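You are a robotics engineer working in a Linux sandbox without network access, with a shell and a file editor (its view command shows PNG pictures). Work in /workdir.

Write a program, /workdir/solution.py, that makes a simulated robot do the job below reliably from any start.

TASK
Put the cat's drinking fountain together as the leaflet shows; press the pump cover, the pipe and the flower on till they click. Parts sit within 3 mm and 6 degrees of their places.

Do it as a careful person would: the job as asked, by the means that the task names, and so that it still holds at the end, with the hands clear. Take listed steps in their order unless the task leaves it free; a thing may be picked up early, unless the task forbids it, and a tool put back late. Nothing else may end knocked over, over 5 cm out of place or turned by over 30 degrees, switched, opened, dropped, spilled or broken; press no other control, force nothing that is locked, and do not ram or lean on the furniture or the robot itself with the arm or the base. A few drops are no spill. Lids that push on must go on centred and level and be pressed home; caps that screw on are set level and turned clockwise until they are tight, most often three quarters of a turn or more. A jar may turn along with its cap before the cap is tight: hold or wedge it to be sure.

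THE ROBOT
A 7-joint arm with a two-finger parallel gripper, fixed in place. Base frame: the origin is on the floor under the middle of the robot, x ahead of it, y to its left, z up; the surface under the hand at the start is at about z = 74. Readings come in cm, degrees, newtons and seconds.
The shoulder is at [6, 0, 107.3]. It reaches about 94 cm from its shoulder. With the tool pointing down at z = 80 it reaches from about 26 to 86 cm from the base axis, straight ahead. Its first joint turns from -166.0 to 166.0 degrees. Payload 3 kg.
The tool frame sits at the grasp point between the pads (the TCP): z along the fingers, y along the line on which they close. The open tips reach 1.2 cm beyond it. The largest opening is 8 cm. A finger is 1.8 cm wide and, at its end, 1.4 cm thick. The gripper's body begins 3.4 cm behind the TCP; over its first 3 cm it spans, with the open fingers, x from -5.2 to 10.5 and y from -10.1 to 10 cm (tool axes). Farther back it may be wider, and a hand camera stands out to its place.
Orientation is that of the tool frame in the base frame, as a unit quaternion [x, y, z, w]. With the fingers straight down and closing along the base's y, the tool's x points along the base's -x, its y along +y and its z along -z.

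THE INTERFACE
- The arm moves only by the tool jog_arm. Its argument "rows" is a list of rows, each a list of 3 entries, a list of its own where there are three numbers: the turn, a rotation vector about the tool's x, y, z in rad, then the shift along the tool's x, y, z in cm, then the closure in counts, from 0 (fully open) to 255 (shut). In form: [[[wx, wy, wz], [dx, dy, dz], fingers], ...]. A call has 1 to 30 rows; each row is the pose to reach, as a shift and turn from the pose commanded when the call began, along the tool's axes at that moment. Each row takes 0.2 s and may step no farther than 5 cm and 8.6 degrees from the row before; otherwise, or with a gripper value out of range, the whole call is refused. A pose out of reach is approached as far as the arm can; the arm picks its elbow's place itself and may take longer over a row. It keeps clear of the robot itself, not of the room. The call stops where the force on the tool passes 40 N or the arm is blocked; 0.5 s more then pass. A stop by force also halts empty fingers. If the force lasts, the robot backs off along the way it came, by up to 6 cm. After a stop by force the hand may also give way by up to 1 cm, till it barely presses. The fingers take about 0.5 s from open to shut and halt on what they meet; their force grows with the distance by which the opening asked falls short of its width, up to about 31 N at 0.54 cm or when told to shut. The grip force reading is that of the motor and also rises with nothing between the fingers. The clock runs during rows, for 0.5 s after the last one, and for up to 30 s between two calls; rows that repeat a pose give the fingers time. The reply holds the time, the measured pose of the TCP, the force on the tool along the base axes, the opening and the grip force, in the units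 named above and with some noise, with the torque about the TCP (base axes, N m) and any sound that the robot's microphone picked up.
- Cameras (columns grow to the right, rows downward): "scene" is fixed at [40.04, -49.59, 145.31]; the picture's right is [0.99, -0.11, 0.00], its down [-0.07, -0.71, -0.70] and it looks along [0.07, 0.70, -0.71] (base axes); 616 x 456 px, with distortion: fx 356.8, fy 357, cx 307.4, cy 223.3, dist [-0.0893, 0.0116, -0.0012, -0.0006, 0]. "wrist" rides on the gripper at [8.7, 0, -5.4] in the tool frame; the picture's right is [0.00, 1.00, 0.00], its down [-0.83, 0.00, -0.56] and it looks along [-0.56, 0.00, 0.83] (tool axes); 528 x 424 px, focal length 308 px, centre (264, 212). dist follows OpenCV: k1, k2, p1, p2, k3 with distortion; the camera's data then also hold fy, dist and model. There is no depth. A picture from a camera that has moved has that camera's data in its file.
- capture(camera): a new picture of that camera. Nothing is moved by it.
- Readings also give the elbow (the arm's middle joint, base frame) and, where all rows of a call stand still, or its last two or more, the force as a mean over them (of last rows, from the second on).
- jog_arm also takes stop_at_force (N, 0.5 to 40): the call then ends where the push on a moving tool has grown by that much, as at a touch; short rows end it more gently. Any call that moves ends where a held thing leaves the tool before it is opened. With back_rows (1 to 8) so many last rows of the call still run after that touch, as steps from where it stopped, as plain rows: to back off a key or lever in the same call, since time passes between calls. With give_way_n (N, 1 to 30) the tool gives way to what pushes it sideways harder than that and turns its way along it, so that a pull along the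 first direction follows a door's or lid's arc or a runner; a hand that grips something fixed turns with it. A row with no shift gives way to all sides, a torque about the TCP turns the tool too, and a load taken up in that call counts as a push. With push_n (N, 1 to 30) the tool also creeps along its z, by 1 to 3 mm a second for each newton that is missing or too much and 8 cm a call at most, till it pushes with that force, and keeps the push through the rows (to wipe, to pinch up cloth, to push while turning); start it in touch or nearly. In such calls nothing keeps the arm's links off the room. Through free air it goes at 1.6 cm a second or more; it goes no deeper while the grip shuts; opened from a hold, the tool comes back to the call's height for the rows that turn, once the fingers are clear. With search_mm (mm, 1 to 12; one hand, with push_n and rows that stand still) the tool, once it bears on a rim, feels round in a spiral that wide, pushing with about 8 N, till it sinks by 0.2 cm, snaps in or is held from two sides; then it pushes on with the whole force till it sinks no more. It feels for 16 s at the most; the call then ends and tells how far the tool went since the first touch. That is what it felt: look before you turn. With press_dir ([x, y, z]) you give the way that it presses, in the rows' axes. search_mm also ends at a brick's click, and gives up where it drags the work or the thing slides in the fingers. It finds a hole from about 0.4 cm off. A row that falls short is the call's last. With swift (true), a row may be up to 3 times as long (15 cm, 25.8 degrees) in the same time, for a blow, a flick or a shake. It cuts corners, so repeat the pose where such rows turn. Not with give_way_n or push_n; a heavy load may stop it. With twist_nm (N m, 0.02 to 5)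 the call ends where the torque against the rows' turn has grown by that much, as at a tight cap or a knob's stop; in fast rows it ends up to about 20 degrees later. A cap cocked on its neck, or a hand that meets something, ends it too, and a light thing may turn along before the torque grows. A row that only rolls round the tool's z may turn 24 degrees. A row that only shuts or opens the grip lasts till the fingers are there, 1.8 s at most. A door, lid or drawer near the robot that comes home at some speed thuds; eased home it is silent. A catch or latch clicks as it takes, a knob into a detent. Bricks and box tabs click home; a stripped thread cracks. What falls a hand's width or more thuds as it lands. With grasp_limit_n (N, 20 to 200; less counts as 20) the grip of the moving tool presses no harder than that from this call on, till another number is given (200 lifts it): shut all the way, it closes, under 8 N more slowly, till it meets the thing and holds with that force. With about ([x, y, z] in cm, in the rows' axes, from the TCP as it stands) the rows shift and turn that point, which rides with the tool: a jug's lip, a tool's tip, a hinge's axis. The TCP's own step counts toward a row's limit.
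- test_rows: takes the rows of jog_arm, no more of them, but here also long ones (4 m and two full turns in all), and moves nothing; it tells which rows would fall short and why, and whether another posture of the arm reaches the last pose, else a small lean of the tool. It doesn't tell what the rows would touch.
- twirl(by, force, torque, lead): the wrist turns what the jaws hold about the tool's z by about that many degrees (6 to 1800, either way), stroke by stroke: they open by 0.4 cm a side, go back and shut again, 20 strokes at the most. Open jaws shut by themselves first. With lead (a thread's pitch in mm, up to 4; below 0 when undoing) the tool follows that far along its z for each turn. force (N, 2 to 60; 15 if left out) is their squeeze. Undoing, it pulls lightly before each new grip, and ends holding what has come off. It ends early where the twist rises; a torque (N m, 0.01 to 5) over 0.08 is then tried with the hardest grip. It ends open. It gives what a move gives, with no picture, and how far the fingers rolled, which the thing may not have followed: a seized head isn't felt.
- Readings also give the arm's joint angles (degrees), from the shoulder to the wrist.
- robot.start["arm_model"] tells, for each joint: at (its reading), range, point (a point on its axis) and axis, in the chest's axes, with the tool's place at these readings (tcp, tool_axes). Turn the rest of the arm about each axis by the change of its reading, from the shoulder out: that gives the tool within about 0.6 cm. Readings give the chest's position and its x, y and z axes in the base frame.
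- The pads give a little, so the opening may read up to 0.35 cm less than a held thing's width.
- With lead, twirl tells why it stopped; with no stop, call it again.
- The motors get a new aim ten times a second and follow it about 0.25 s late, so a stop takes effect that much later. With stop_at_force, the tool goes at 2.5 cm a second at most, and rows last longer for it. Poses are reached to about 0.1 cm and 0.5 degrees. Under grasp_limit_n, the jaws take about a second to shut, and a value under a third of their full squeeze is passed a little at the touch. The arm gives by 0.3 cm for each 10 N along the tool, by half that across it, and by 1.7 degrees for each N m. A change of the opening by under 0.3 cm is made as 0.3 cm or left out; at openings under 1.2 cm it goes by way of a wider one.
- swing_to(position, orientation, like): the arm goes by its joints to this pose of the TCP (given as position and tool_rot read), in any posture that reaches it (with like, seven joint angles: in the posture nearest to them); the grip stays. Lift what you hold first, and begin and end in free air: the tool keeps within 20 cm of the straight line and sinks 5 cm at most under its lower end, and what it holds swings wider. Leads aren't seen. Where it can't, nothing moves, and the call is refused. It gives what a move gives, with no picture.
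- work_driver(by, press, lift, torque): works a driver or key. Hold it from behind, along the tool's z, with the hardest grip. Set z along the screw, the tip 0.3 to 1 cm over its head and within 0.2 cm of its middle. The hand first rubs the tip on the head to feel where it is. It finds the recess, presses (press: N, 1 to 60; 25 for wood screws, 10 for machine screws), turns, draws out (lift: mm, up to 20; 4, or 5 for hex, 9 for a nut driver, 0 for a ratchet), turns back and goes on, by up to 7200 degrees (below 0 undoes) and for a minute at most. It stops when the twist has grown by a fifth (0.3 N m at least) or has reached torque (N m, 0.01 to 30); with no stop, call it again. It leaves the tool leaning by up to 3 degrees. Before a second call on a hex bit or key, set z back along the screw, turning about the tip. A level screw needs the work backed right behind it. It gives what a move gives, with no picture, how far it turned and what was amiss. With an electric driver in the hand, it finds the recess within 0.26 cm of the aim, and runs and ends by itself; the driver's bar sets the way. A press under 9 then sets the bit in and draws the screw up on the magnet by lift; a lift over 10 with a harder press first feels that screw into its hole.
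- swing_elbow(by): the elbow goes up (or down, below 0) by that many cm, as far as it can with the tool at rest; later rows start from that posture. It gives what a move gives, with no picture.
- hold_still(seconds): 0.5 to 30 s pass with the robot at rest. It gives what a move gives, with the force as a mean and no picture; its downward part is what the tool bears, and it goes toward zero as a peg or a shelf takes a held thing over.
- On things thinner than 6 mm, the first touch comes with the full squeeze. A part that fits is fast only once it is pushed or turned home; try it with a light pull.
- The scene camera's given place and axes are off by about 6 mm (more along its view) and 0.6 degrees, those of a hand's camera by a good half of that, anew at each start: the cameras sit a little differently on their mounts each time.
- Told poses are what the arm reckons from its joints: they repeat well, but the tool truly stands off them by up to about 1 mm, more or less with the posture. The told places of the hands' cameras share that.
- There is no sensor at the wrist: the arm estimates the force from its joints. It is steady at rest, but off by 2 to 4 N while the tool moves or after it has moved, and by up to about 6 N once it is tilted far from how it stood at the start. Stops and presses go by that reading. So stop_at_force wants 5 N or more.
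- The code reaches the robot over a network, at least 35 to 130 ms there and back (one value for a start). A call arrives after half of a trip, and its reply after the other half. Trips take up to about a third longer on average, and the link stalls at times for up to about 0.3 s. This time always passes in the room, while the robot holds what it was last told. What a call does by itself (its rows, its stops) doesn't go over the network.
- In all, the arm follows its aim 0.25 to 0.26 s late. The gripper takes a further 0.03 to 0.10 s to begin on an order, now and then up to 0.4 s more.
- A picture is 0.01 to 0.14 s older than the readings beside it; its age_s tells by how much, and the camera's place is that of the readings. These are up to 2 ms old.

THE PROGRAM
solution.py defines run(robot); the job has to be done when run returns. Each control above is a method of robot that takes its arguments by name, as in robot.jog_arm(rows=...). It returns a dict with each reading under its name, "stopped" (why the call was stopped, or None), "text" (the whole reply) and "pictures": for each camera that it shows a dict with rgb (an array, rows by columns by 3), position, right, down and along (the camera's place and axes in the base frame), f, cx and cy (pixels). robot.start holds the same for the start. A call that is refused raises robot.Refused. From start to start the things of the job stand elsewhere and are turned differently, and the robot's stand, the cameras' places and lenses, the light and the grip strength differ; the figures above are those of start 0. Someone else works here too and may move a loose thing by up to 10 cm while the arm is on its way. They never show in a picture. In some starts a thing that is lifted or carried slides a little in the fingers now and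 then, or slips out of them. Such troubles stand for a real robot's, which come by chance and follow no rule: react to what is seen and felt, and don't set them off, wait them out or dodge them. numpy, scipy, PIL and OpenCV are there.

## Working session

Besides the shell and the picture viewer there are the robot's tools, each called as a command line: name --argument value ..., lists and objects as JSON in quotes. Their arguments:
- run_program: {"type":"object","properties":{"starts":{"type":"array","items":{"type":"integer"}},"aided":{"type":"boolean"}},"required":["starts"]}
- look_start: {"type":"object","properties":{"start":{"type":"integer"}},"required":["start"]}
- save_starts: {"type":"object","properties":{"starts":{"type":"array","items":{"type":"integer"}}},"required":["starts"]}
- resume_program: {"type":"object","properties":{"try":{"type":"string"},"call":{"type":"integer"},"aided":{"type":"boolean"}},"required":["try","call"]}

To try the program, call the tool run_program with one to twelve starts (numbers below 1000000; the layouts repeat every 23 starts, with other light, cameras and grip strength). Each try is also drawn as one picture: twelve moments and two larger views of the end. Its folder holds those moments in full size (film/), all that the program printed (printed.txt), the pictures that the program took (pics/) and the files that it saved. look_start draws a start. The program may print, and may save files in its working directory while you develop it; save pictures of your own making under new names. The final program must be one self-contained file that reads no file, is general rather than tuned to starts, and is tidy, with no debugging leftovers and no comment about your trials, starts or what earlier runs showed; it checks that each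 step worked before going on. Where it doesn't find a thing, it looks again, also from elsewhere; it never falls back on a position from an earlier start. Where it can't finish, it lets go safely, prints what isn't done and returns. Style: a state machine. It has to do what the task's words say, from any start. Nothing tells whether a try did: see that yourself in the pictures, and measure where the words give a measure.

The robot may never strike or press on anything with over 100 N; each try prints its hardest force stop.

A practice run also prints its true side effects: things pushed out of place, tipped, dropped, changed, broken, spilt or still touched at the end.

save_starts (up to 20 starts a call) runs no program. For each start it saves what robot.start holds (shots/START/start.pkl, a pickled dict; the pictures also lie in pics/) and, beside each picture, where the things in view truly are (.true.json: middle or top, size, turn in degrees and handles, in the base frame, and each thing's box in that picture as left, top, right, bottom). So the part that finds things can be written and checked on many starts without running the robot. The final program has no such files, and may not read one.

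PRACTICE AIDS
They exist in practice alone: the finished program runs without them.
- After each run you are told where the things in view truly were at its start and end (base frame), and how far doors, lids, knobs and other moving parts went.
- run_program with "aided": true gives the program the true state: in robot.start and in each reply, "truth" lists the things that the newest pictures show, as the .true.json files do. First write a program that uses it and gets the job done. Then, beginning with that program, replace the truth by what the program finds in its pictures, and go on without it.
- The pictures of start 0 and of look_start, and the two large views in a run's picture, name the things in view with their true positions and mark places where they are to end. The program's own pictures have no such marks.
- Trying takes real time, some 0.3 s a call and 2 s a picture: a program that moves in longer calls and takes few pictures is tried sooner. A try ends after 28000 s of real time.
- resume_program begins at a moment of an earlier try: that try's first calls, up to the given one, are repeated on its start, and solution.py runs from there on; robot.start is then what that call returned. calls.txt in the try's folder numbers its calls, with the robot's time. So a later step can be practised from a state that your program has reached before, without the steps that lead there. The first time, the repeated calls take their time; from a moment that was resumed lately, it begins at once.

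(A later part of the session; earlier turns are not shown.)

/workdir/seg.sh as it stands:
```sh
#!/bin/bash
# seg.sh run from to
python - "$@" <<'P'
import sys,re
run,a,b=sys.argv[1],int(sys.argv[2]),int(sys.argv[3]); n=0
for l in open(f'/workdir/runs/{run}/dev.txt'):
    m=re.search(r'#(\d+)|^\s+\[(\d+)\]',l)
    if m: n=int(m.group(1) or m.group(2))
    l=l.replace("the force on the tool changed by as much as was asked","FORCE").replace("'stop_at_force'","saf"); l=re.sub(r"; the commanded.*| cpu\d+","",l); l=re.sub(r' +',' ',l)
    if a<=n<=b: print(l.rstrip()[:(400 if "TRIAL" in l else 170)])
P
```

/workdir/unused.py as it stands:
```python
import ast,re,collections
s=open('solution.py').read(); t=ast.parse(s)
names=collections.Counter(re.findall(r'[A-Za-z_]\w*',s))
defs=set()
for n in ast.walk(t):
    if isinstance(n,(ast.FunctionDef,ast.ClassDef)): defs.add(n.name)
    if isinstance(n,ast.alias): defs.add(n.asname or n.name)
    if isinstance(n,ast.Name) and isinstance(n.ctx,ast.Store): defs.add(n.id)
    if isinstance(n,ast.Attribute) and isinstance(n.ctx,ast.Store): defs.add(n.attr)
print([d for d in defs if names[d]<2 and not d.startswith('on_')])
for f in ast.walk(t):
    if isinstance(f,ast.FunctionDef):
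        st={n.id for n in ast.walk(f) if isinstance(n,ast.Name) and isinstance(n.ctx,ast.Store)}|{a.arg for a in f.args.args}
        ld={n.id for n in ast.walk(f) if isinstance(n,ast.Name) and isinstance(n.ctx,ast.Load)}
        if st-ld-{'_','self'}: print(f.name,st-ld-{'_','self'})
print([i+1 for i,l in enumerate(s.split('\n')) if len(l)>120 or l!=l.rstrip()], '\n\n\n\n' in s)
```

```bash
cd /workdir && ./seg.sh 050_start58 248 272; echo; ./seg.sh 050_start61 350 420 | grep -v recognise
```

```text
 [248] on_find filter sup 0.76 d [-0.33 -0.02 0. ] tilt 0.0 tool [-7.74 -0.14 10.37] err [0.14 0.03 0.05] ttilt 0
on_drag filter 1 #248 t424
 #251 t431 {saf: 5.0} [85.86, 36.64, 77.11] F[0.2, 0.8, 2.4] gap 0.0 33.9 ["stopped in row 10: FORCE
 #252 t436 {'push_n': 6, 'press_dir': [-0.6121029385595721, -0.0006358181560073839, 0.790777837538464]} [84.33, 31.03, 77.1] F[1.2, 1.4, 5.7] gap 0.0 34.1 []
on_approach filter 1 #253 t437
filter 1: there is no clear way
on_recover filter 1 #253 t437
on_approach filter 1 #254 t440
 [261] on_find filter sup 0.20 d [ 0.7 -1.08 -0. ] tilt 0.0 tool [ 3.64 -1.13 11.11] err [0.24 0.67 0.05] ttilt 0
 [261] recognise filter sup 0.91 d [ 0.55 -1.69 0. ] tilt 0.0 tool [ 3.98 -1.64 10.99] err [0.09 0.06 0.05] ttilt 0
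on_approach filter 1 #261 t457
 [263] on_find filter sup 0.93 d [-0.01 0.01 0. ] tilt 0.0 tool [ 3.77 0.02 11. ] err [0.08 0.08 0.05] ttilt 0
on_grasp filter 1 #263 t460 grasp [84.63 20.35 75.65 -0.01 20. 0. ] n1
 #265 t465 {saf: 8.0} [85.29, 29.47, 75.67] F[0.6, 0.3, 0.8] gap 5.58 0.0 []
 [267] on_grasp filter sup 0.76 d [-0.01 -0.01 -0. ] tilt 0.0 tool [ 0.43 -0.02 1.6 ] err [0.07 0.07 0.05] ttilt 0
 [270] fit_in_hand filter sup 0.61 d [0.01 0.02 0.05] tilt 2.0 tool [0.39 0.01 1.56] err [0.1 0.06 0.09] ttilt 0
on_set_down filter 1 #270 t469

 #351 t599 {saf: 6.0} [82.06, -9.96, 75.86] F[-1.7, -0.4, 1.4] gap 4.26 31.8 []
on_approach filter 1 #353 t602
 [355] on_find filter sup 0.92 d [0.27 0.07 0. ] tilt 0.0 tool [-0.22 0.11 12.06] err [0.04 0.07 0.05] ttilt 0
on_grasp filter 1 #355 t604 grasp [76.89 -7.42 76.05 -0.08 0. 0. ] n0
 #357 t608 {saf: 8.0} [82.22, -9.86, 76.03] F[0.5, 0.7, -1.1] gap 5.97 0.0 []
 [361] on_grasp filter sup 0.91 d [0.01 0. 0.02] tilt 0.0 tool [-0.04 -0.06 2.01] err [0.06 0.08 0.07] ttilt 0
 [364] fit_in_hand filter sup 0.89 d [0.04 0.03 0. ] tilt 0.6 tool [-0.07 0.04 2.01] err [0.06 0.02 0.01] ttilt 0
on_carry filter 1 #364 t615
 #366 t620 {} [73.79, 15.81, 78.27] F[-0.7, -1.0, -2.1] gap 0.0 25.2 ['stopped in row 11: the held thing left the tool
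filter 1: the part left the fingers
on_recover filter 1 #366 t620
on_approach filter 1 #367 t622
on_search filter 1 #367 t622
 [371] on_find filter sup 0.92 d [0.01 0.04 0. ] tilt 0.0 tool [-2.22 0.08 11.7 ] err [-0.01 0.04 0.05] ttilt 0
on_approach filter 1 #371 t627
 [373] on_find filter sup 0.93 d [0.01 0.01 0. ] tilt 0.0 tool [-0.13 -0.07 12.1 ] err [0. 0.05 0.05] ttilt 0
on_grasp filter 1 #373 t628 grasp [68.61 8.26 76.05 -0.01 0. 0. ] n0
 #375 t633 {saf: 8.0} [73.97, 9.83, 76.09] F[-1.0, -0.9, -0.3] gap 6.0 0.1 []
 [379] on_grasp filter sup 0.90 d [-0. -0. 0.04] tilt 0.0 tool [-0.03 -0.02 2.05] err [0. 0.05 0.09] ttilt 0
 [382] fit_in_hand filter sup 0.91 d [ 0.03 0.03 -0.01] tilt 0.7 tool [-0.07 0.03 2.07] err [ 0.05 0.02 -0.01] ttilt 0
on_carry filter 1 #382 t640
 #384 t642 {} [75.36, 17.38, 80.74] F[-0.1, 0.0, -1.8] gap 0.0 24.3 ['stopped in row 5: the held thing left the tool
filter 1: the part left the fingers
on_recover filter 1 #384 t642
on_approach filter 1 #385 t644
on_search filter 1 #385 t644
 [389] on_find filter sup 0.95 d [-0.01 0.01 0. ] tilt 0.0 tool [-2.22 0.05 11.6 ] err [0.05 0.05 0.05] ttilt 0
on_approach filter 1 #389 t648
 [391] on_find filter sup 0.92 d [0.02 0.03 0. ] tilt 0.0 tool [-0.02 -0.02 12.14] err [0.07 0.09 0.05] ttilt 0
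on_grasp filter 1 #391 t650 grasp [69.54 10.51 76.05 -0.02 0. 0. ] n0
 #393 t654 {saf: 8.0} [74.36, 12.72, 76.01] F[-1.4, -0.4, -0.1] gap 6.0 0.1 []
 [397] on_grasp filter sup 0.07 d [-0.15 -0.15 -0.05] tilt 0.0 tool [ 0.06 -0.15 2.1 ] err [-3.48 5.74 -0. ] ttilt 0
filter 1: the part is no longer between the fingers
on_recover filter 1 #397 t658
on_approach filter 1 #398 t660
on_search filter 1 #398 t660
 [402] on_find filter sup 0.90 d [-0.01 0.07 0. ] tilt 0.0 tool [-2.35 0.13 11.66] err [0. 0.04 0.05] ttilt 0
on_approach filter 1 #402 t665
 [404] on_find filter sup 0.91 d [0.02 0.02 0. ] tilt 0.0 tool [-0.07 -0.05 12.06] err [0.03 0.06 0.05] ttilt 0
on_grasp filter 1 #404 t667 grasp [ 72.05 5.46 76.05 -15.01 0. 0. ] n0
 #406 t671 {saf: 8.0} [77.77, 6.85, 76.03] F[-0.2, 0.6, 0.5] gap 6.0 0.2 []
 [408] on_grasp filter sup 0.89 d [-0.02 -0.01 0.03] tilt 0.0 tool [-0.03 -0.01 2.01] err [0.01 0.05 0.08] ttilt 0
 [411] fit_in_hand filter sup 0.87 d [ 0.05 0.02 -0.03] tilt 0.6 tool [-0.08 0.02 2.04] err [ 0.09 0. -0.04] ttilt 0
on_carry filter 1 #411 t675
 [416] fit_in_hand filter sup 0.83 d [ 0.01 0.04 -0.02] tilt 1.0 tool [-0.11 0.03 2.06] err [ 0.03 0.13 -0.01] ttilt 0
 [416] basin_shift basin sup 0.76 d [0.01 0.03 0. ] tilt 0.0 tool [ 4.56 -0.02 11.79] err [ 0.05 0.08 -0. ] ttilt 0
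on_insert filter 1 #416 t685
 #418 t688 {saf: 8.0} [67.98, 40.24, 84.48] F[0.7, 0.8, -1.1] gap 4.2 32.1 []
 [419] fit_in_hand filter sup 0.80 d [-0.02 0.01 0.01] tilt 1.0 tool [-0.09 0.03 2.06] err [ 0.02 0.01 -0.03] ttilt 0
```

```bash
cd /workdir && ls && cat build.sh && grep -n "def route\|def along\|def has_way_to\|def exits\|def routes" src/*.py
```

```text
allparts.pkl
build.sh
cal0.npy
calib0.py
calib1.py
calib2.py
ed.py
explore1.py
explore2.py
explore3.py
explore4.py
explore5.py
explore6.py
geo.py
geofit.py
kin.py
layouts.py
lg.py
lib.py
lib2.py
mech1.py
mech2.py
mech3.py
mech4.py
mkres.py
mkworlds.py
mont.py
mv.py
off.py
ov.py
pics
runs
rz.py
seg.sh
sh.py
shots
sm.sh
solution.py
src
src_048
src_old
start0
t1.py
t10.py
t11.py
t12.py
t13.py
t2.py
t20.py
t21.py
t22.py
t23.py
t24.py
t25.py
t26.py
t27.py
t28.py
t29.py
t3.py
t30.py
t31.py
t32.py
t33.py
t34.py
t35.py
t36.py
t37.py
t38.py
t39.py
t4.py
t40.py
t41.py
t42.py
t43.py
t44.py
t45.py
t5.py
t6.py
t7.py
t8.py
t9.py
unused.py
worlds.pkl
x0.py
x1.py
xa.py
xa2.py
xa24.py
xb.py
xdrop.py
xrig.py
#!/bin/bash
cd /workdir
S="src/a_model.py src/b_vision.py src/c_arm.py src/d_plan.py src/e_job.py"
if [ "$1" = final ]; then cat $S > solution.py
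else cat $S src/z_dev.py $1 > solution.py; fi
python -c "import solution" && wc -l solution.py
src/c_arm.py:96:def along(route):
src/c_arm.py:107:def exits(stance, r, z):
src/c_arm.py:114:def routes(start, goal):
src/c_arm.py:381:    def route(self, start, goal, gap, load=None):
src/c_arm.py:393:    def has_way_to(self, stance):
src/e_job.py:81:    def route_to(self, goal):
```

```bash
cd /workdir && sed -n 1,420p src/c_arm.py
```

```text
# ---------------------------------------------------------------- the arm and its camera

POINTING_DOWN = Rot.from_quat([0, 1, 0, 0])
TIP = 1.2                          # how far the finger tips reach beyond the TCP
OPEN = 8.0                         # the largest opening
PAD_GIVE = 0.15                    # how much less than a held thing's width the opening reads
UPPER_ARM, FOREARM = 32.66, 39.28
FOREARM_KINK = 12.1                # between the forearm's axis and the line from the elbow to the wrist
FLANGE, WRIST_OFFSET = 20.7, 8.8   # from the TCP back and then across to the middle of the wrist
WRIST_REACH = 71.4                 # from the shoulder
TURN_RANGE = (-100.0, 190.0)       # of the hand's yaw against the arm's azimuth
CRUISE = 92.0                      # the TCP's height on the way
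FREE_PACE, CARRY_PACE = 4.4, 2.6   # cm per row, with the hand empty and with a part in it


class Trouble(Exception):
    """Something did not go as planned; the job looks again and retries."""


@dataclass(frozen=True)
class Stance:
    """A pose of the hand: the TCP, the heading away from the camera's side, the tips' lean that way and to its left."""
    p: np.ndarray
    yaw: float
    lean: float = 0.0
    roll: float = 0.0

    @cached_property
    def pose(self):
        return Pose(self.p, Rot.from_euler('ZXY', [self.yaw, self.roll, -self.lean], degrees=True) * POINTING_DOWN)

    @property
    def polar(self):
        return np.array([radius(self.p), azimuth(self.p), self.p[2], self.yaw - azimuth(self.p), self.lean, self.roll])

    @staticmethod
    def from_polar(r, angle, z, twist=0.0, lean=0.0, roll=0.0):
        return Stance(at_height(SHOULDER + r * heading(angle), z), angle + twist, lean, roll)

    @staticmethod
    def of(pose):
        yaw, roll, back = (pose.rot * POINTING_DOWN.inv()).as_euler('ZXY', degrees=True)
        middle = azimuth(pose.p) + np.mean(TURN_RANGE)
        return Stance(pose.p, middle + wrap(yaw - middle), -back, roll)

    def shifted(self, shift):
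        return replace(self, p=self.p + shift)

    def at_height(self, z):
        return replace(self, p=at_height(self.p, z))

    @cached_property
    def posture(self):
        """With the elbow up: the elbow, the middle of the wrist, the wrist's bend, and the hand's turn on it."""
        axis = self.pose.axis
        flange = self.p - FLANGE * axis
        across = unit(np.cross(axis, heading(azimuth(flange) + 90)))
        for _ in range(3):
            wrist = flange - WRIST_OFFSET * across
            out, length = heading(azimuth(wrist)), np.linalg.norm(wrist - SHOULDER)
            slope = np.arctan2(radius(wrist), SHOULDER[2] - wrist[2]) - np.arccos(
                np.clip((FOREARM ** 2 + length ** 2 - UPPER_ARM ** 2) / (2 * FOREARM * length), -1, 1))
            elbow = wrist - FOREARM * (np.sin(slope) * out - np.cos(slope) * UP)
            slope -= np.radians(FOREARM_KINK)
            bend = np.degrees(slope - np.arctan2(axis @ out, -axis[2]))
            if bend > 6:
                forearm = np.sin(slope) * out - np.cos(slope) * UP
                across = unit(forearm - (forearm @ axis) * axis)
        local = self.pose.rot.inv().apply(across)
        return elbow, wrist, bend, bearing([-local[0], -local[1]])

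    @cached_property
    def reachable(self):
        """Whether the arm gets there without stretching out, or bending or turning its wrist too far."""
        _, wrist, bend, twist = self.posture
        sideways = abs(np.degrees(np.arcsin(self.pose.axis @ heading(azimuth(wrist) + 90))))
        return (22 < np.linalg.norm(wrist - SHOULDER) <= WRIST_REACH
                and TURN_RANGE[0] <= self.polar[3] <= TURN_RANGE[1]
                and TURN_RANGE[0] <= self.polar[3] + wrap(twist - self.polar[3]) <= TURN_RANGE[1]
                and (bend > 6 or (bend > -22 and sideways < 5) or (bend > -8 and sideways > 25)))


def between(a, b, shares):
    return [Stance.from_polar(*(a.polar + s * (b.polar - a.polar))) for s in shares]


def span(a, b):
    """The length of the way between two stances, and how far the hand turns on it."""
    way = np.array([s.p for s in between(a, b, np.linspace(0, 1, 5))])
    angle = np.hypot(abs(b.yaw - a.yaw) + abs(b.roll - a.roll), b.lean - a.lean)
    return np.linalg.norm(np.diff(way, axis=0), axis=1).sum(), angle


def along(route):
    """Closely spaced stances on a route, without its start."""
    return [s for a, b in zip(route, route[1:])
            for s in between(a, b, np.linspace(0, 1, 2 + int(np.dot(span(a, b), [0.6, 0.12])))[1:])]


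def highest(stance, z):
    """The stance raised towards a height as far as the arm reaches."""
    return next((s for s in map(stance.at_height, np.arange(z, stance.p[2], -1.5)) if s.reachable), stance)


def exits(stance, r, z):
    """Ways from a stance in to a radius and up to a height: as the hand leans, or setting it upright."""
    inner = Stance.from_polar(min(r, stance.polar[0]), stance.polar[1], max(z, stance.p[2]), *stance.polar[3:])
    upright = Stance(inner.p, inner.yaw)
    return [inner], [inner, upright], [upright]


def routes(start, goal):
    """Ways between two stances, the plainest first."""
    if span(start, goal)[0] < 20:
        yield [start, goal]
    for z in (goal.p[2], CRUISE, CRUISE + 6):
        first, last = highest(start, z), highest(goal, z)
        yield [start, first, last, goal]
        for r in (72, 64, 54) if z >= CRUISE else ():
            for way_out, way_in in product(exits(first, r, z), exits(last, r, z)):
                yield [start, first, *way_out, *way_in[::-1], last, goal]


class Arm:
    def __init__(self, robot):
        self.robot = robot
        self.reading = robot.start
        self.counts = self.counts_for(self.gap) if robot.start['finger_force'] < 5 else 255
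        self.clicks = 0

    @staticmethod
    def counts_for(gap):
        return int(np.clip(round(255 * (1 - gap / OPEN)), 0, 255))

    @property
    def pose(self):
        return Pose(np.array(self.reading['position'], float), Rot.from_quat(self.reading['tool_rot']))

    @property
    def stance(self):
        return Stance.of(self.pose)

    @property
    def gap(self):
        return self.reading['finger_gap']

    def call(self, control, **arguments):
        try:
            self.reading = {**self.reading, **getattr(self.robot, control)(**arguments)}
        except self.robot.Refused as refusal:
            raise Trouble(f'the arm refused a move: {refusal}') from refusal
        self.clicks += any('snap' in line or 'click' in line
                           for line in self.reading['text'].splitlines() if line.startswith('heard'))
        return self.reading

    def jog(self, poses, **options):
        """Runs through poses; returns why it stopped early, or None."""
        alarms = 0
        while poses:
            base = self.pose.inv()
            steps = [base * pose for pose in poses[:30]]
            rows = [[s.rot.as_rotvec().tolist(), s.p.tolist(), self.counts] for s in steps]
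            stopped = self.call('jog_arm', rows=rows, **options)['stopped']
            if not stopped:
                poses = poses[30:]
            elif 'left the tool' not in stopped:
                return stopped
            elif self.counts == 255 or alarms > 12:
                raise Trouble('the part left the fingers')
            else:   # a light grip on foam is barely felt; the pictures tell whether it still holds
                alarms += 1
                misses = [np.linalg.norm(p.p - self.pose.p) + 30 * (p.rot.inv() * self.pose.rot).magnitude()
                          for p in poses]
                poses = poses[int(np.argmin(misses)):]
        return None

    def move(self, goal, pace=FREE_PACE):
        """Goes to a stance through free air, starting and ending gently."""
        for _ in range(2):
            start = self.stance
            length, angle = span(start, goal)
            count = int(np.ceil(1.5 * max(length / pace, angle / 7.8, 0.5)))
            s = np.arange(1, count + 1) / count
            way = between(start, goal, s * s * (3 - 2 * s)) + [goal] * 2
            stopped = self.jog([stance.pose for stance in way])
            if stopped:
                raise Trouble(f'the hand did not get through: {stopped}')
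            if np.linalg.norm(self.pose.p - goal.p) < 0.5:
                return
        raise Trouble('the place is out of reach')

    def settle(self, goal):
        """Takes out what is left of the way to a stance."""
        for _ in range(3):
            if apart(self.pose.p, goal.p) > 0.025 or abs(self.pose.p[2] - goal.p[2]) > 0.06:
                self.move(goal)

    def lower(self, goal, pace=0.2, force=6.0):
        """Goes slowly to a stance and stops at a touch; returns whether it touched."""
        start = self.stance
        count = int(np.ceil(np.linalg.norm(goal.p - start.p) / pace)) + 1
        way = between(start, goal, np.arange(1, count + 1) / count) + [goal] * 2
        return self.jog([stance.pose for stance in way], stop_at_force=force) is not None

    def rise(self, height, pace=3.0):
        self.move(highest(self.stance, self.pose.p[2] + height), pace)

    def ease_off(self):
        """Takes back what the arm has given under a push, so that it does not lurch when the fingers open."""
        for _ in range(3):
            push = self.reading['ft_force'][2]
            if push > 6:
                self.jog([self.pose.shifted(0.028 * (push - 2) * UP)] * 2)

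    def hold(self, rows, **options):
        return self.call('jog_arm', rows=[[[0, 0, 0], [0, 0, 0], self.counts]] * rows, **options)

    def spread(self, gap):
        """Sets the opening that the fingers take during the next move."""
        self.counts = self.counts_for(gap)

    def grip(self, gap):
        self.spread(gap)
        if self.hold(3)['stopped']:
            self.hold(3)

    def keep_elbow_up(self):
        elbow = np.array(self.reading['elbow']) - SHOULDER
        if abs(elbow @ heading(azimuth(self.pose.p) + 90)) > 5:
            with suppress(Trouble):
                self.call('swing_elbow', by=30)


class Eye:
    """The wrist camera: takes views and knows how the camera really sits on the hand."""

    def __init__(self, arm):
        self.arm = arm
        self.told_mounts = []
        self.mount = None
        self.correction = Pose(np.zeros(3))
        self.white = self.table_hue = None
        self.memory = []   # views with which later ones from the same place are compared

    def look(self):
        picture = self.arm.call('capture', camera='wrist')['pictures']['wrist']
        axes = np.array([picture['right'], picture['down'], picture['along']]).T
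        told = Pose(np.array(picture['position'], float), Rot.from_matrix(axes))
        if len(self.told_mounts) < 10:
            self.told_mounts.append(self.arm.pose.inv() * told)
            self.mount = Pose(np.mean([m.p for m in self.told_mounts], 0),
                              Rot.concatenate([m.rot for m in self.told_mounts]).mean())
        tool = told * self.mount.inv()
        alike = [view for view in self.memory if np.linalg.norm(view.tool.p - tool.p) < 0.6
                 and (view.tool.rot.inv() * tool.rot).magnitude() < 0.03]
        return View(np.asarray(picture['rgb']), told * self.correction, picture['f'],
                    np.array([picture['cx'], picture['cy']]) - 0.5, tool, self.arm.gap,
                    self.white, self.table_hue, alike[-1] if alike else None)

    def learn_colours(self, views):
        """The fingers are white, and most of what the survey shows is table."""
        colours = [log_colour(v.rgb) for v in views]
        fingers = np.vstack([c[v.fingers] for c, v in zip(colours, views)])
        self.white = np.median(fingers[fingers[:, 0] > np.percentile(fingers[:, 0], 60), 1:], 0)
        hues = np.vstack([c[::4, ::4, 1:].reshape(-1, 2) for c in colours]) - self.white
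        self.table_hue = np.median(hues[np.linalg.norm(hues, axis=1) > 0.2], 0)
        for view in views:
            view.white, view.table_hue = self.white, self.table_hue

    def calibrate(self, views, guess):
        """Fits the camera's seat to the dish's ring of dots, seen from several sides.

        Returns the change of the camera's pose, and the dish's pose.
        """
        shape = SHAPES['dish']
        fits = [measure([v], shape, guess, FREE, spread=2.0) for v in views]
        if min(f.support for f in fits) < 0.4:
            raise Trouble("the dish's dots are not clear")
        dish = Pose(at_height(fits[0].pose.p, guess.p[2]), turn('z', fits[0].pose.yaw))
        pairs = []
        for view, fit in zip(views, fits):
            points, found, _ = dot_pairs(view, shape, fit.pose, (), 0.08)
            notches = round((fit.pose.yaw - dish.yaw) / shape.period)
            pairs.append((view, turn('z', notches * shape.period).apply(points), found))

        def unpack(x):
            return Pose(x[:3], Rot.from_rotvec(x[3:6])), Pose(dish.p + [x[6], x[7], 0], dish.rot * turn('z', x[8]))

        def errors(x):
            change, pose = unpack(x)
            return np.concatenate([(replace(v, camera=v.camera * change).project(pose.apply(points)) - found).ravel()
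                                   for v, points, found in pairs])

        result = least_squares(errors, np.zeros(9), loss='soft_l1', f_scale=0.3, x_scale='jac')
        if np.percentile(np.abs(result.fun), 85) > 1.0:
            raise Trouble('the views of the dish do not agree')
        change, dish = unpack(result.x)
        self.correction = self.correction * change
        return change, dish


# ---------------------------------------------------------------- keeping clear of things

HAND = (Box((-2.3, -10.2, -7.0), (2.3, 10.2, -3.4)), Box((-3.0, -10.2, -10.5), (3.0, 10.2, -7.0)),
        Box((7.0, -1.8, -8.6), (11.0, 1.8, -4.8)), Box((3.0, -0.7, -9.5), (7.0, 0.7, -6.8)),
        Box((-5.3, -2.5, -8.3), (-3.0, 2.5, -4.4)), Box((-6.5, -7.5, -16.0), (6.5, 7.5, -11.0)),
        Box((-5.5, -5.5, -30.0), (5.5, 5.5, -16.0)))
ARM_RADIUS = 6.8


@lru_cache(maxsize=None)
def hand_points(gap):
    """Points on the hand in the tool frame, and how near the table each may come."""
    sole = np.stack(np.meshgrid([-0.8, 0.8], np.arange(-9.5, 10), [-3.4]), -1).reshape(-1, 3)
    body = np.vstack([skin(HAND), sole])
    fingers = skin([Box(*np.sort([[-0.9, side * gap / 2, top], [0.9, side * (gap / 2 + thick), tip]], 0))
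                    for side in (-1, 1) for thick, top, tip in ((1.4, -1.0, TIP), (2.6, -3.4, -1.6))])
    return np.vstack([body, fingers]), np.r_[np.full(len(body), 0.6), np.full(len(fingers), 0.2)]


@lru_cache(maxsize=None)
def lowest_tcp(lean, roll=0.0, gap=OPEN):
    """How near the table the TCP can come at a lean and a roll."""
    points, floor = hand_points(gap)
    return TABLE + 0.01 + float(np.max(floor - Stance(np.zeros(3), 0.0, lean, roll).pose.apply(points)[:, 2]))


def kind_of(name):
    return name.split()[0]


class World:
    """Where the things are believed to be."""

    def __init__(self, poses=()):
        self.poses = dict(poses)

    def without(self, *names):
        return World((name, pose) for name, pose in self.poses.items() if name not in names)

    @property
    def blockers(self):
        return [(SHAPES[kind_of(name)].solids, pose) for name, pose in self.poses.items()]

    def distances(self, points, limit=5.0):
        """From each point to the nearest thing, counted up to a limit."""
        nearest = np.full(len(points), limit)
        for name, pose in self.poses.items():
            shape = SHAPES[kind_of(name)]
            local = pose.local(points)
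            near = np.linalg.norm(local - shape.middle, axis=1) < shape.size + limit
            if near.any():
                nearest[near] = np.min([nearest[near], *(solid.distance(local[near]) for solid in shape.solids)], 0)
        return nearest

    def floor(self, place):
        """The point of the table, or of a flat thing on it, that lies under a place."""
        levels = [TABLE]
        for name, pose in self.poses.items():
            shape = SHAPES[kind_of(name)]
            probe = at_height(pose.local(place), shape.deck - 0.05)
            if shape.deck and min(solid.distance(probe) for solid in shape.solids) < 0:
                levels.append(pose.p[2] + shape.deck)
        return at_height(place, max(levels))

    def clearance(self, stances, gap, load=None):
        """How near the hand, the arm and what they carry come to any thing; negative if a stance is impossible."""
        if not all(s.reachable for s in stances):
            return -1.0
        points, floor = hand_points(round(gap, 1))
        hand = np.array([s.pose.apply(points) for s in stances])
        forearm = np.vstack([np.linspace(*s.posture[:2], 6)[2:] for s in stances])
        if np.any(hand[..., 2] < TABLE + floor) or forearm[:, 2].min() < TABLE + ARM_RADIUS + 0.5:
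            return -1.0
        carried = [s.pose.apply(load) for s in stances] if load is not None else []
        return float(min(self.distances(np.vstack([*hand, *carried])).min(),
                         self.distances(forearm, ARM_RADIUS + 5).min() - ARM_RADIUS))

    def route(self, start, goal, gap, load=None):
        """The stances by which the hand gets to a goal, over and around the things; or None."""
        wanted = max(0.05, min(2.3, self.clearance([start, goal], gap, load)) - 0.3)
        best = (min(wanted, 0.3), None)
        for route in routes(start, goal):
            room = self.clearance(along(route), gap, load)
            if room >= wanted:
                return route[1:]
            if room > best[0]:
                best = (room, route[1:])
        return best[1]

    def has_way_to(self, stance):
        return self.route(Stance.from_polar(54, stance.polar[1], CRUISE + 6), stance, OPEN) is not None
```

```bash
cd /workdir && sed -n 1,140p src/e_job.py
```

```text
# ---------------------------------------------------------------- the job

SWEEPS = ((52, -20, 0), (58, -12, 12), (40, -25, -12))   # radius, lean and offset of the looks over the table
SWEEP_ANGLES = np.array([-50, -25, 0, 25, 50, 72])
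SURVEY_HEIGHT = 106.0
BASIN_LEAN = 12.0                  # as far as the hand can lean in the basin
SLIP_LEANS = (0, -8, 8, -18, 18)   # guesses at how far a part has pivoted between the fingers
COVER_SHOULDER = 5.3               # from this height down the foam ring has to be round
RING_PINCH = (1.3, 5.3)            # the height of the tips and the opening at which it is held and still round enough
SURE = 0.57                        # the support that a fit needs where the hand has not felt the part to be there
SETBACKS, APPROACHES = 8, 16       # allowed for one part


class State(Enum):
    SURVEY = auto()
    CALIBRATE = auto()
    NEXT = auto()
    SEARCH = auto()
    APPROACH = auto()
    DRAG = auto()
    GRASP = auto()
    SET_DOWN = auto()
    CARRY = auto()
    INSERT = auto()
    RESEAT = auto()
    CHECK = auto()
    RECOVER = auto()
    FINISH = auto()


class Job:
    def __init__(self, robot):
        self.arm = Arm(robot)
        self.eye = Eye(self.arm)
        self.world = World()
        self.survey_views = []
        self.table = None
        self.placed = []         # names of the parts that are home
        self.part = PARTS[0]     # the one that is due, or one that is in its way
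        self.last_place = None   # where it was last known to be
        self.setbacks = self.approaches = 0
        self.grasp = None
        self.held = None         # its pose in the tool frame
        self.depth_error = None  # how far off along its line of sight the camera sees it there
        self.seat_yaw = None     # the hand's yaw for fitting it

    @property
    def due(self):
        return PARTS[min(len(self.placed), len(PARTS) - 1)]

    @property
    def load(self):
        return None if self.held is None else self.held.apply(self.part.shape.points)

    @property
    def level_lean(self):
        """The lean of the hand at which the held part stands upright."""
        return bearing(-self.held.axis[[2, 0]])

    def run(self):
        state = State.SURVEY
        while state is not None:
            try:
                state = getattr(self, 'on_' + state.name.lower())()
            except Trouble as trouble:
                print(f'{self.part.name}: {trouble}')
                self.setbacks += 1
                if state is State.FINISH:
                    break
                state = State.RECOVER if self.setbacks <= SETBACKS else State.FINISH
        missing = [part.name for part in PARTS if part.name not in self.placed]
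        print('Not done: ' + ', '.join(missing) if missing else 'The fountain is assembled.')

    # ------------------------------------------------------------ getting about

    def room(self, stances):
        return self.world.clearance(stances, self.arm.gap if self.held else OPEN, self.load)

    def route_to(self, goal):
        return self.world.route(self.arm.stance, goal, self.arm.gap if self.held else OPEN, self.load)

    def travel(self, goal):
        route = self.route_to(goal)
        if route is None:
            raise Trouble('there is no clear way')
        self.follow(route)
        self.arm.keep_elbow_up()

    def follow(self, stances):
        for stance in stances:
            if np.dot(span(self.arm.stance, stance), [1, 0.2]) > 0.3:
                self.arm.move(stance, FREE_PACE if self.held is None else CARRY_PACE)

    def carry_low(self, end):
        """Takes the held part towards a point, low and over bare table, where a fall does no harm."""
        start, size = self.arm.stance, self.part.shape.size
        first, vias, last = (np.array([[radius(p), azimuth(p)] for p in points])
                             for points in ([start.p], self.table.spots, [end]))
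        shares = np.linspace(0, 1, 14)[:, None, None]
        ways = np.concatenate([first + shares * (vias - first), vias + shares * (last - vias)])
        ways = ways[..., :1] * heading(ways[..., 1]) + at_height(SHOULDER, TABLE + 0.6)
        gaps = self.world.distances(ways.reshape(-1, 3), size + 4).reshape(ways.shape[:2]) - size
        risks = 1 + 6 * np.clip(1 - gaps[1:] / 4, 0, 1)
        via = vias[(np.linalg.norm(np.diff(ways, axis=0), axis=2) * risks).sum(0).argmin()]

        def clear_stretch(lift):
            z = start.p[2] - start.pose.apply(self.load)[:, 2].min() + TABLE + lift
            route = [start]
            for r, angle in (first[0], via, last[0]):
                leg = along([route[-1], Stance.from_polar(r, angle, z, *start.polar[3:])])
                clear = list(takewhile(lambda s: self.room([s]) > wanted, leg))
                route += clear[-1:]
                if len(clear) < len(leg):
                    break
            return route

        wanted = min(1.5, self.room([start]) - 0.2)
        low, high = clear_stretch(2.2), clear_stretch(4.7)
        if wanted > 0:
            self.follow((high if apart(high[-1].p, end) < apart(low[-1].p, end) - 6 else low)[1:])

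    def roomiest(self, stances):
        """Of stances in order of preference, the first with ample room, else the one with the most."""
        rooms = [min(1.5, self.room([s, s.shifted(3 * UP)])) for s in stances]
        if max(rooms) < 0.1:
            raise Trouble('there is no room for the hand')
        return stances[int(np.argmax(rooms))]

    # ------------------------------------------------------------ looking

    def blockers(self, view, *but):
        held = [] if self.held is None else [(self.part.shape.solids, view.tool * self.held)]
        return self.world.without('stand', *but).blockers + held

    def sweep(self, r, lean, offset):
        """Views of the whole table."""
        angles = SWEEP_ANGLES + offset
        for angle in angles if azimuth(self.arm.pose.p) < angles.mean() else angles[::-1]:
```

```bash
cd /workdir && cp -r src src_050 && ./build.sh final && python unused.py; grep -n "truth\|open(\|pickle\|trial\|debug" solution.py | head
```

```text
2089 solution.py
['__mul__']
[] False
```

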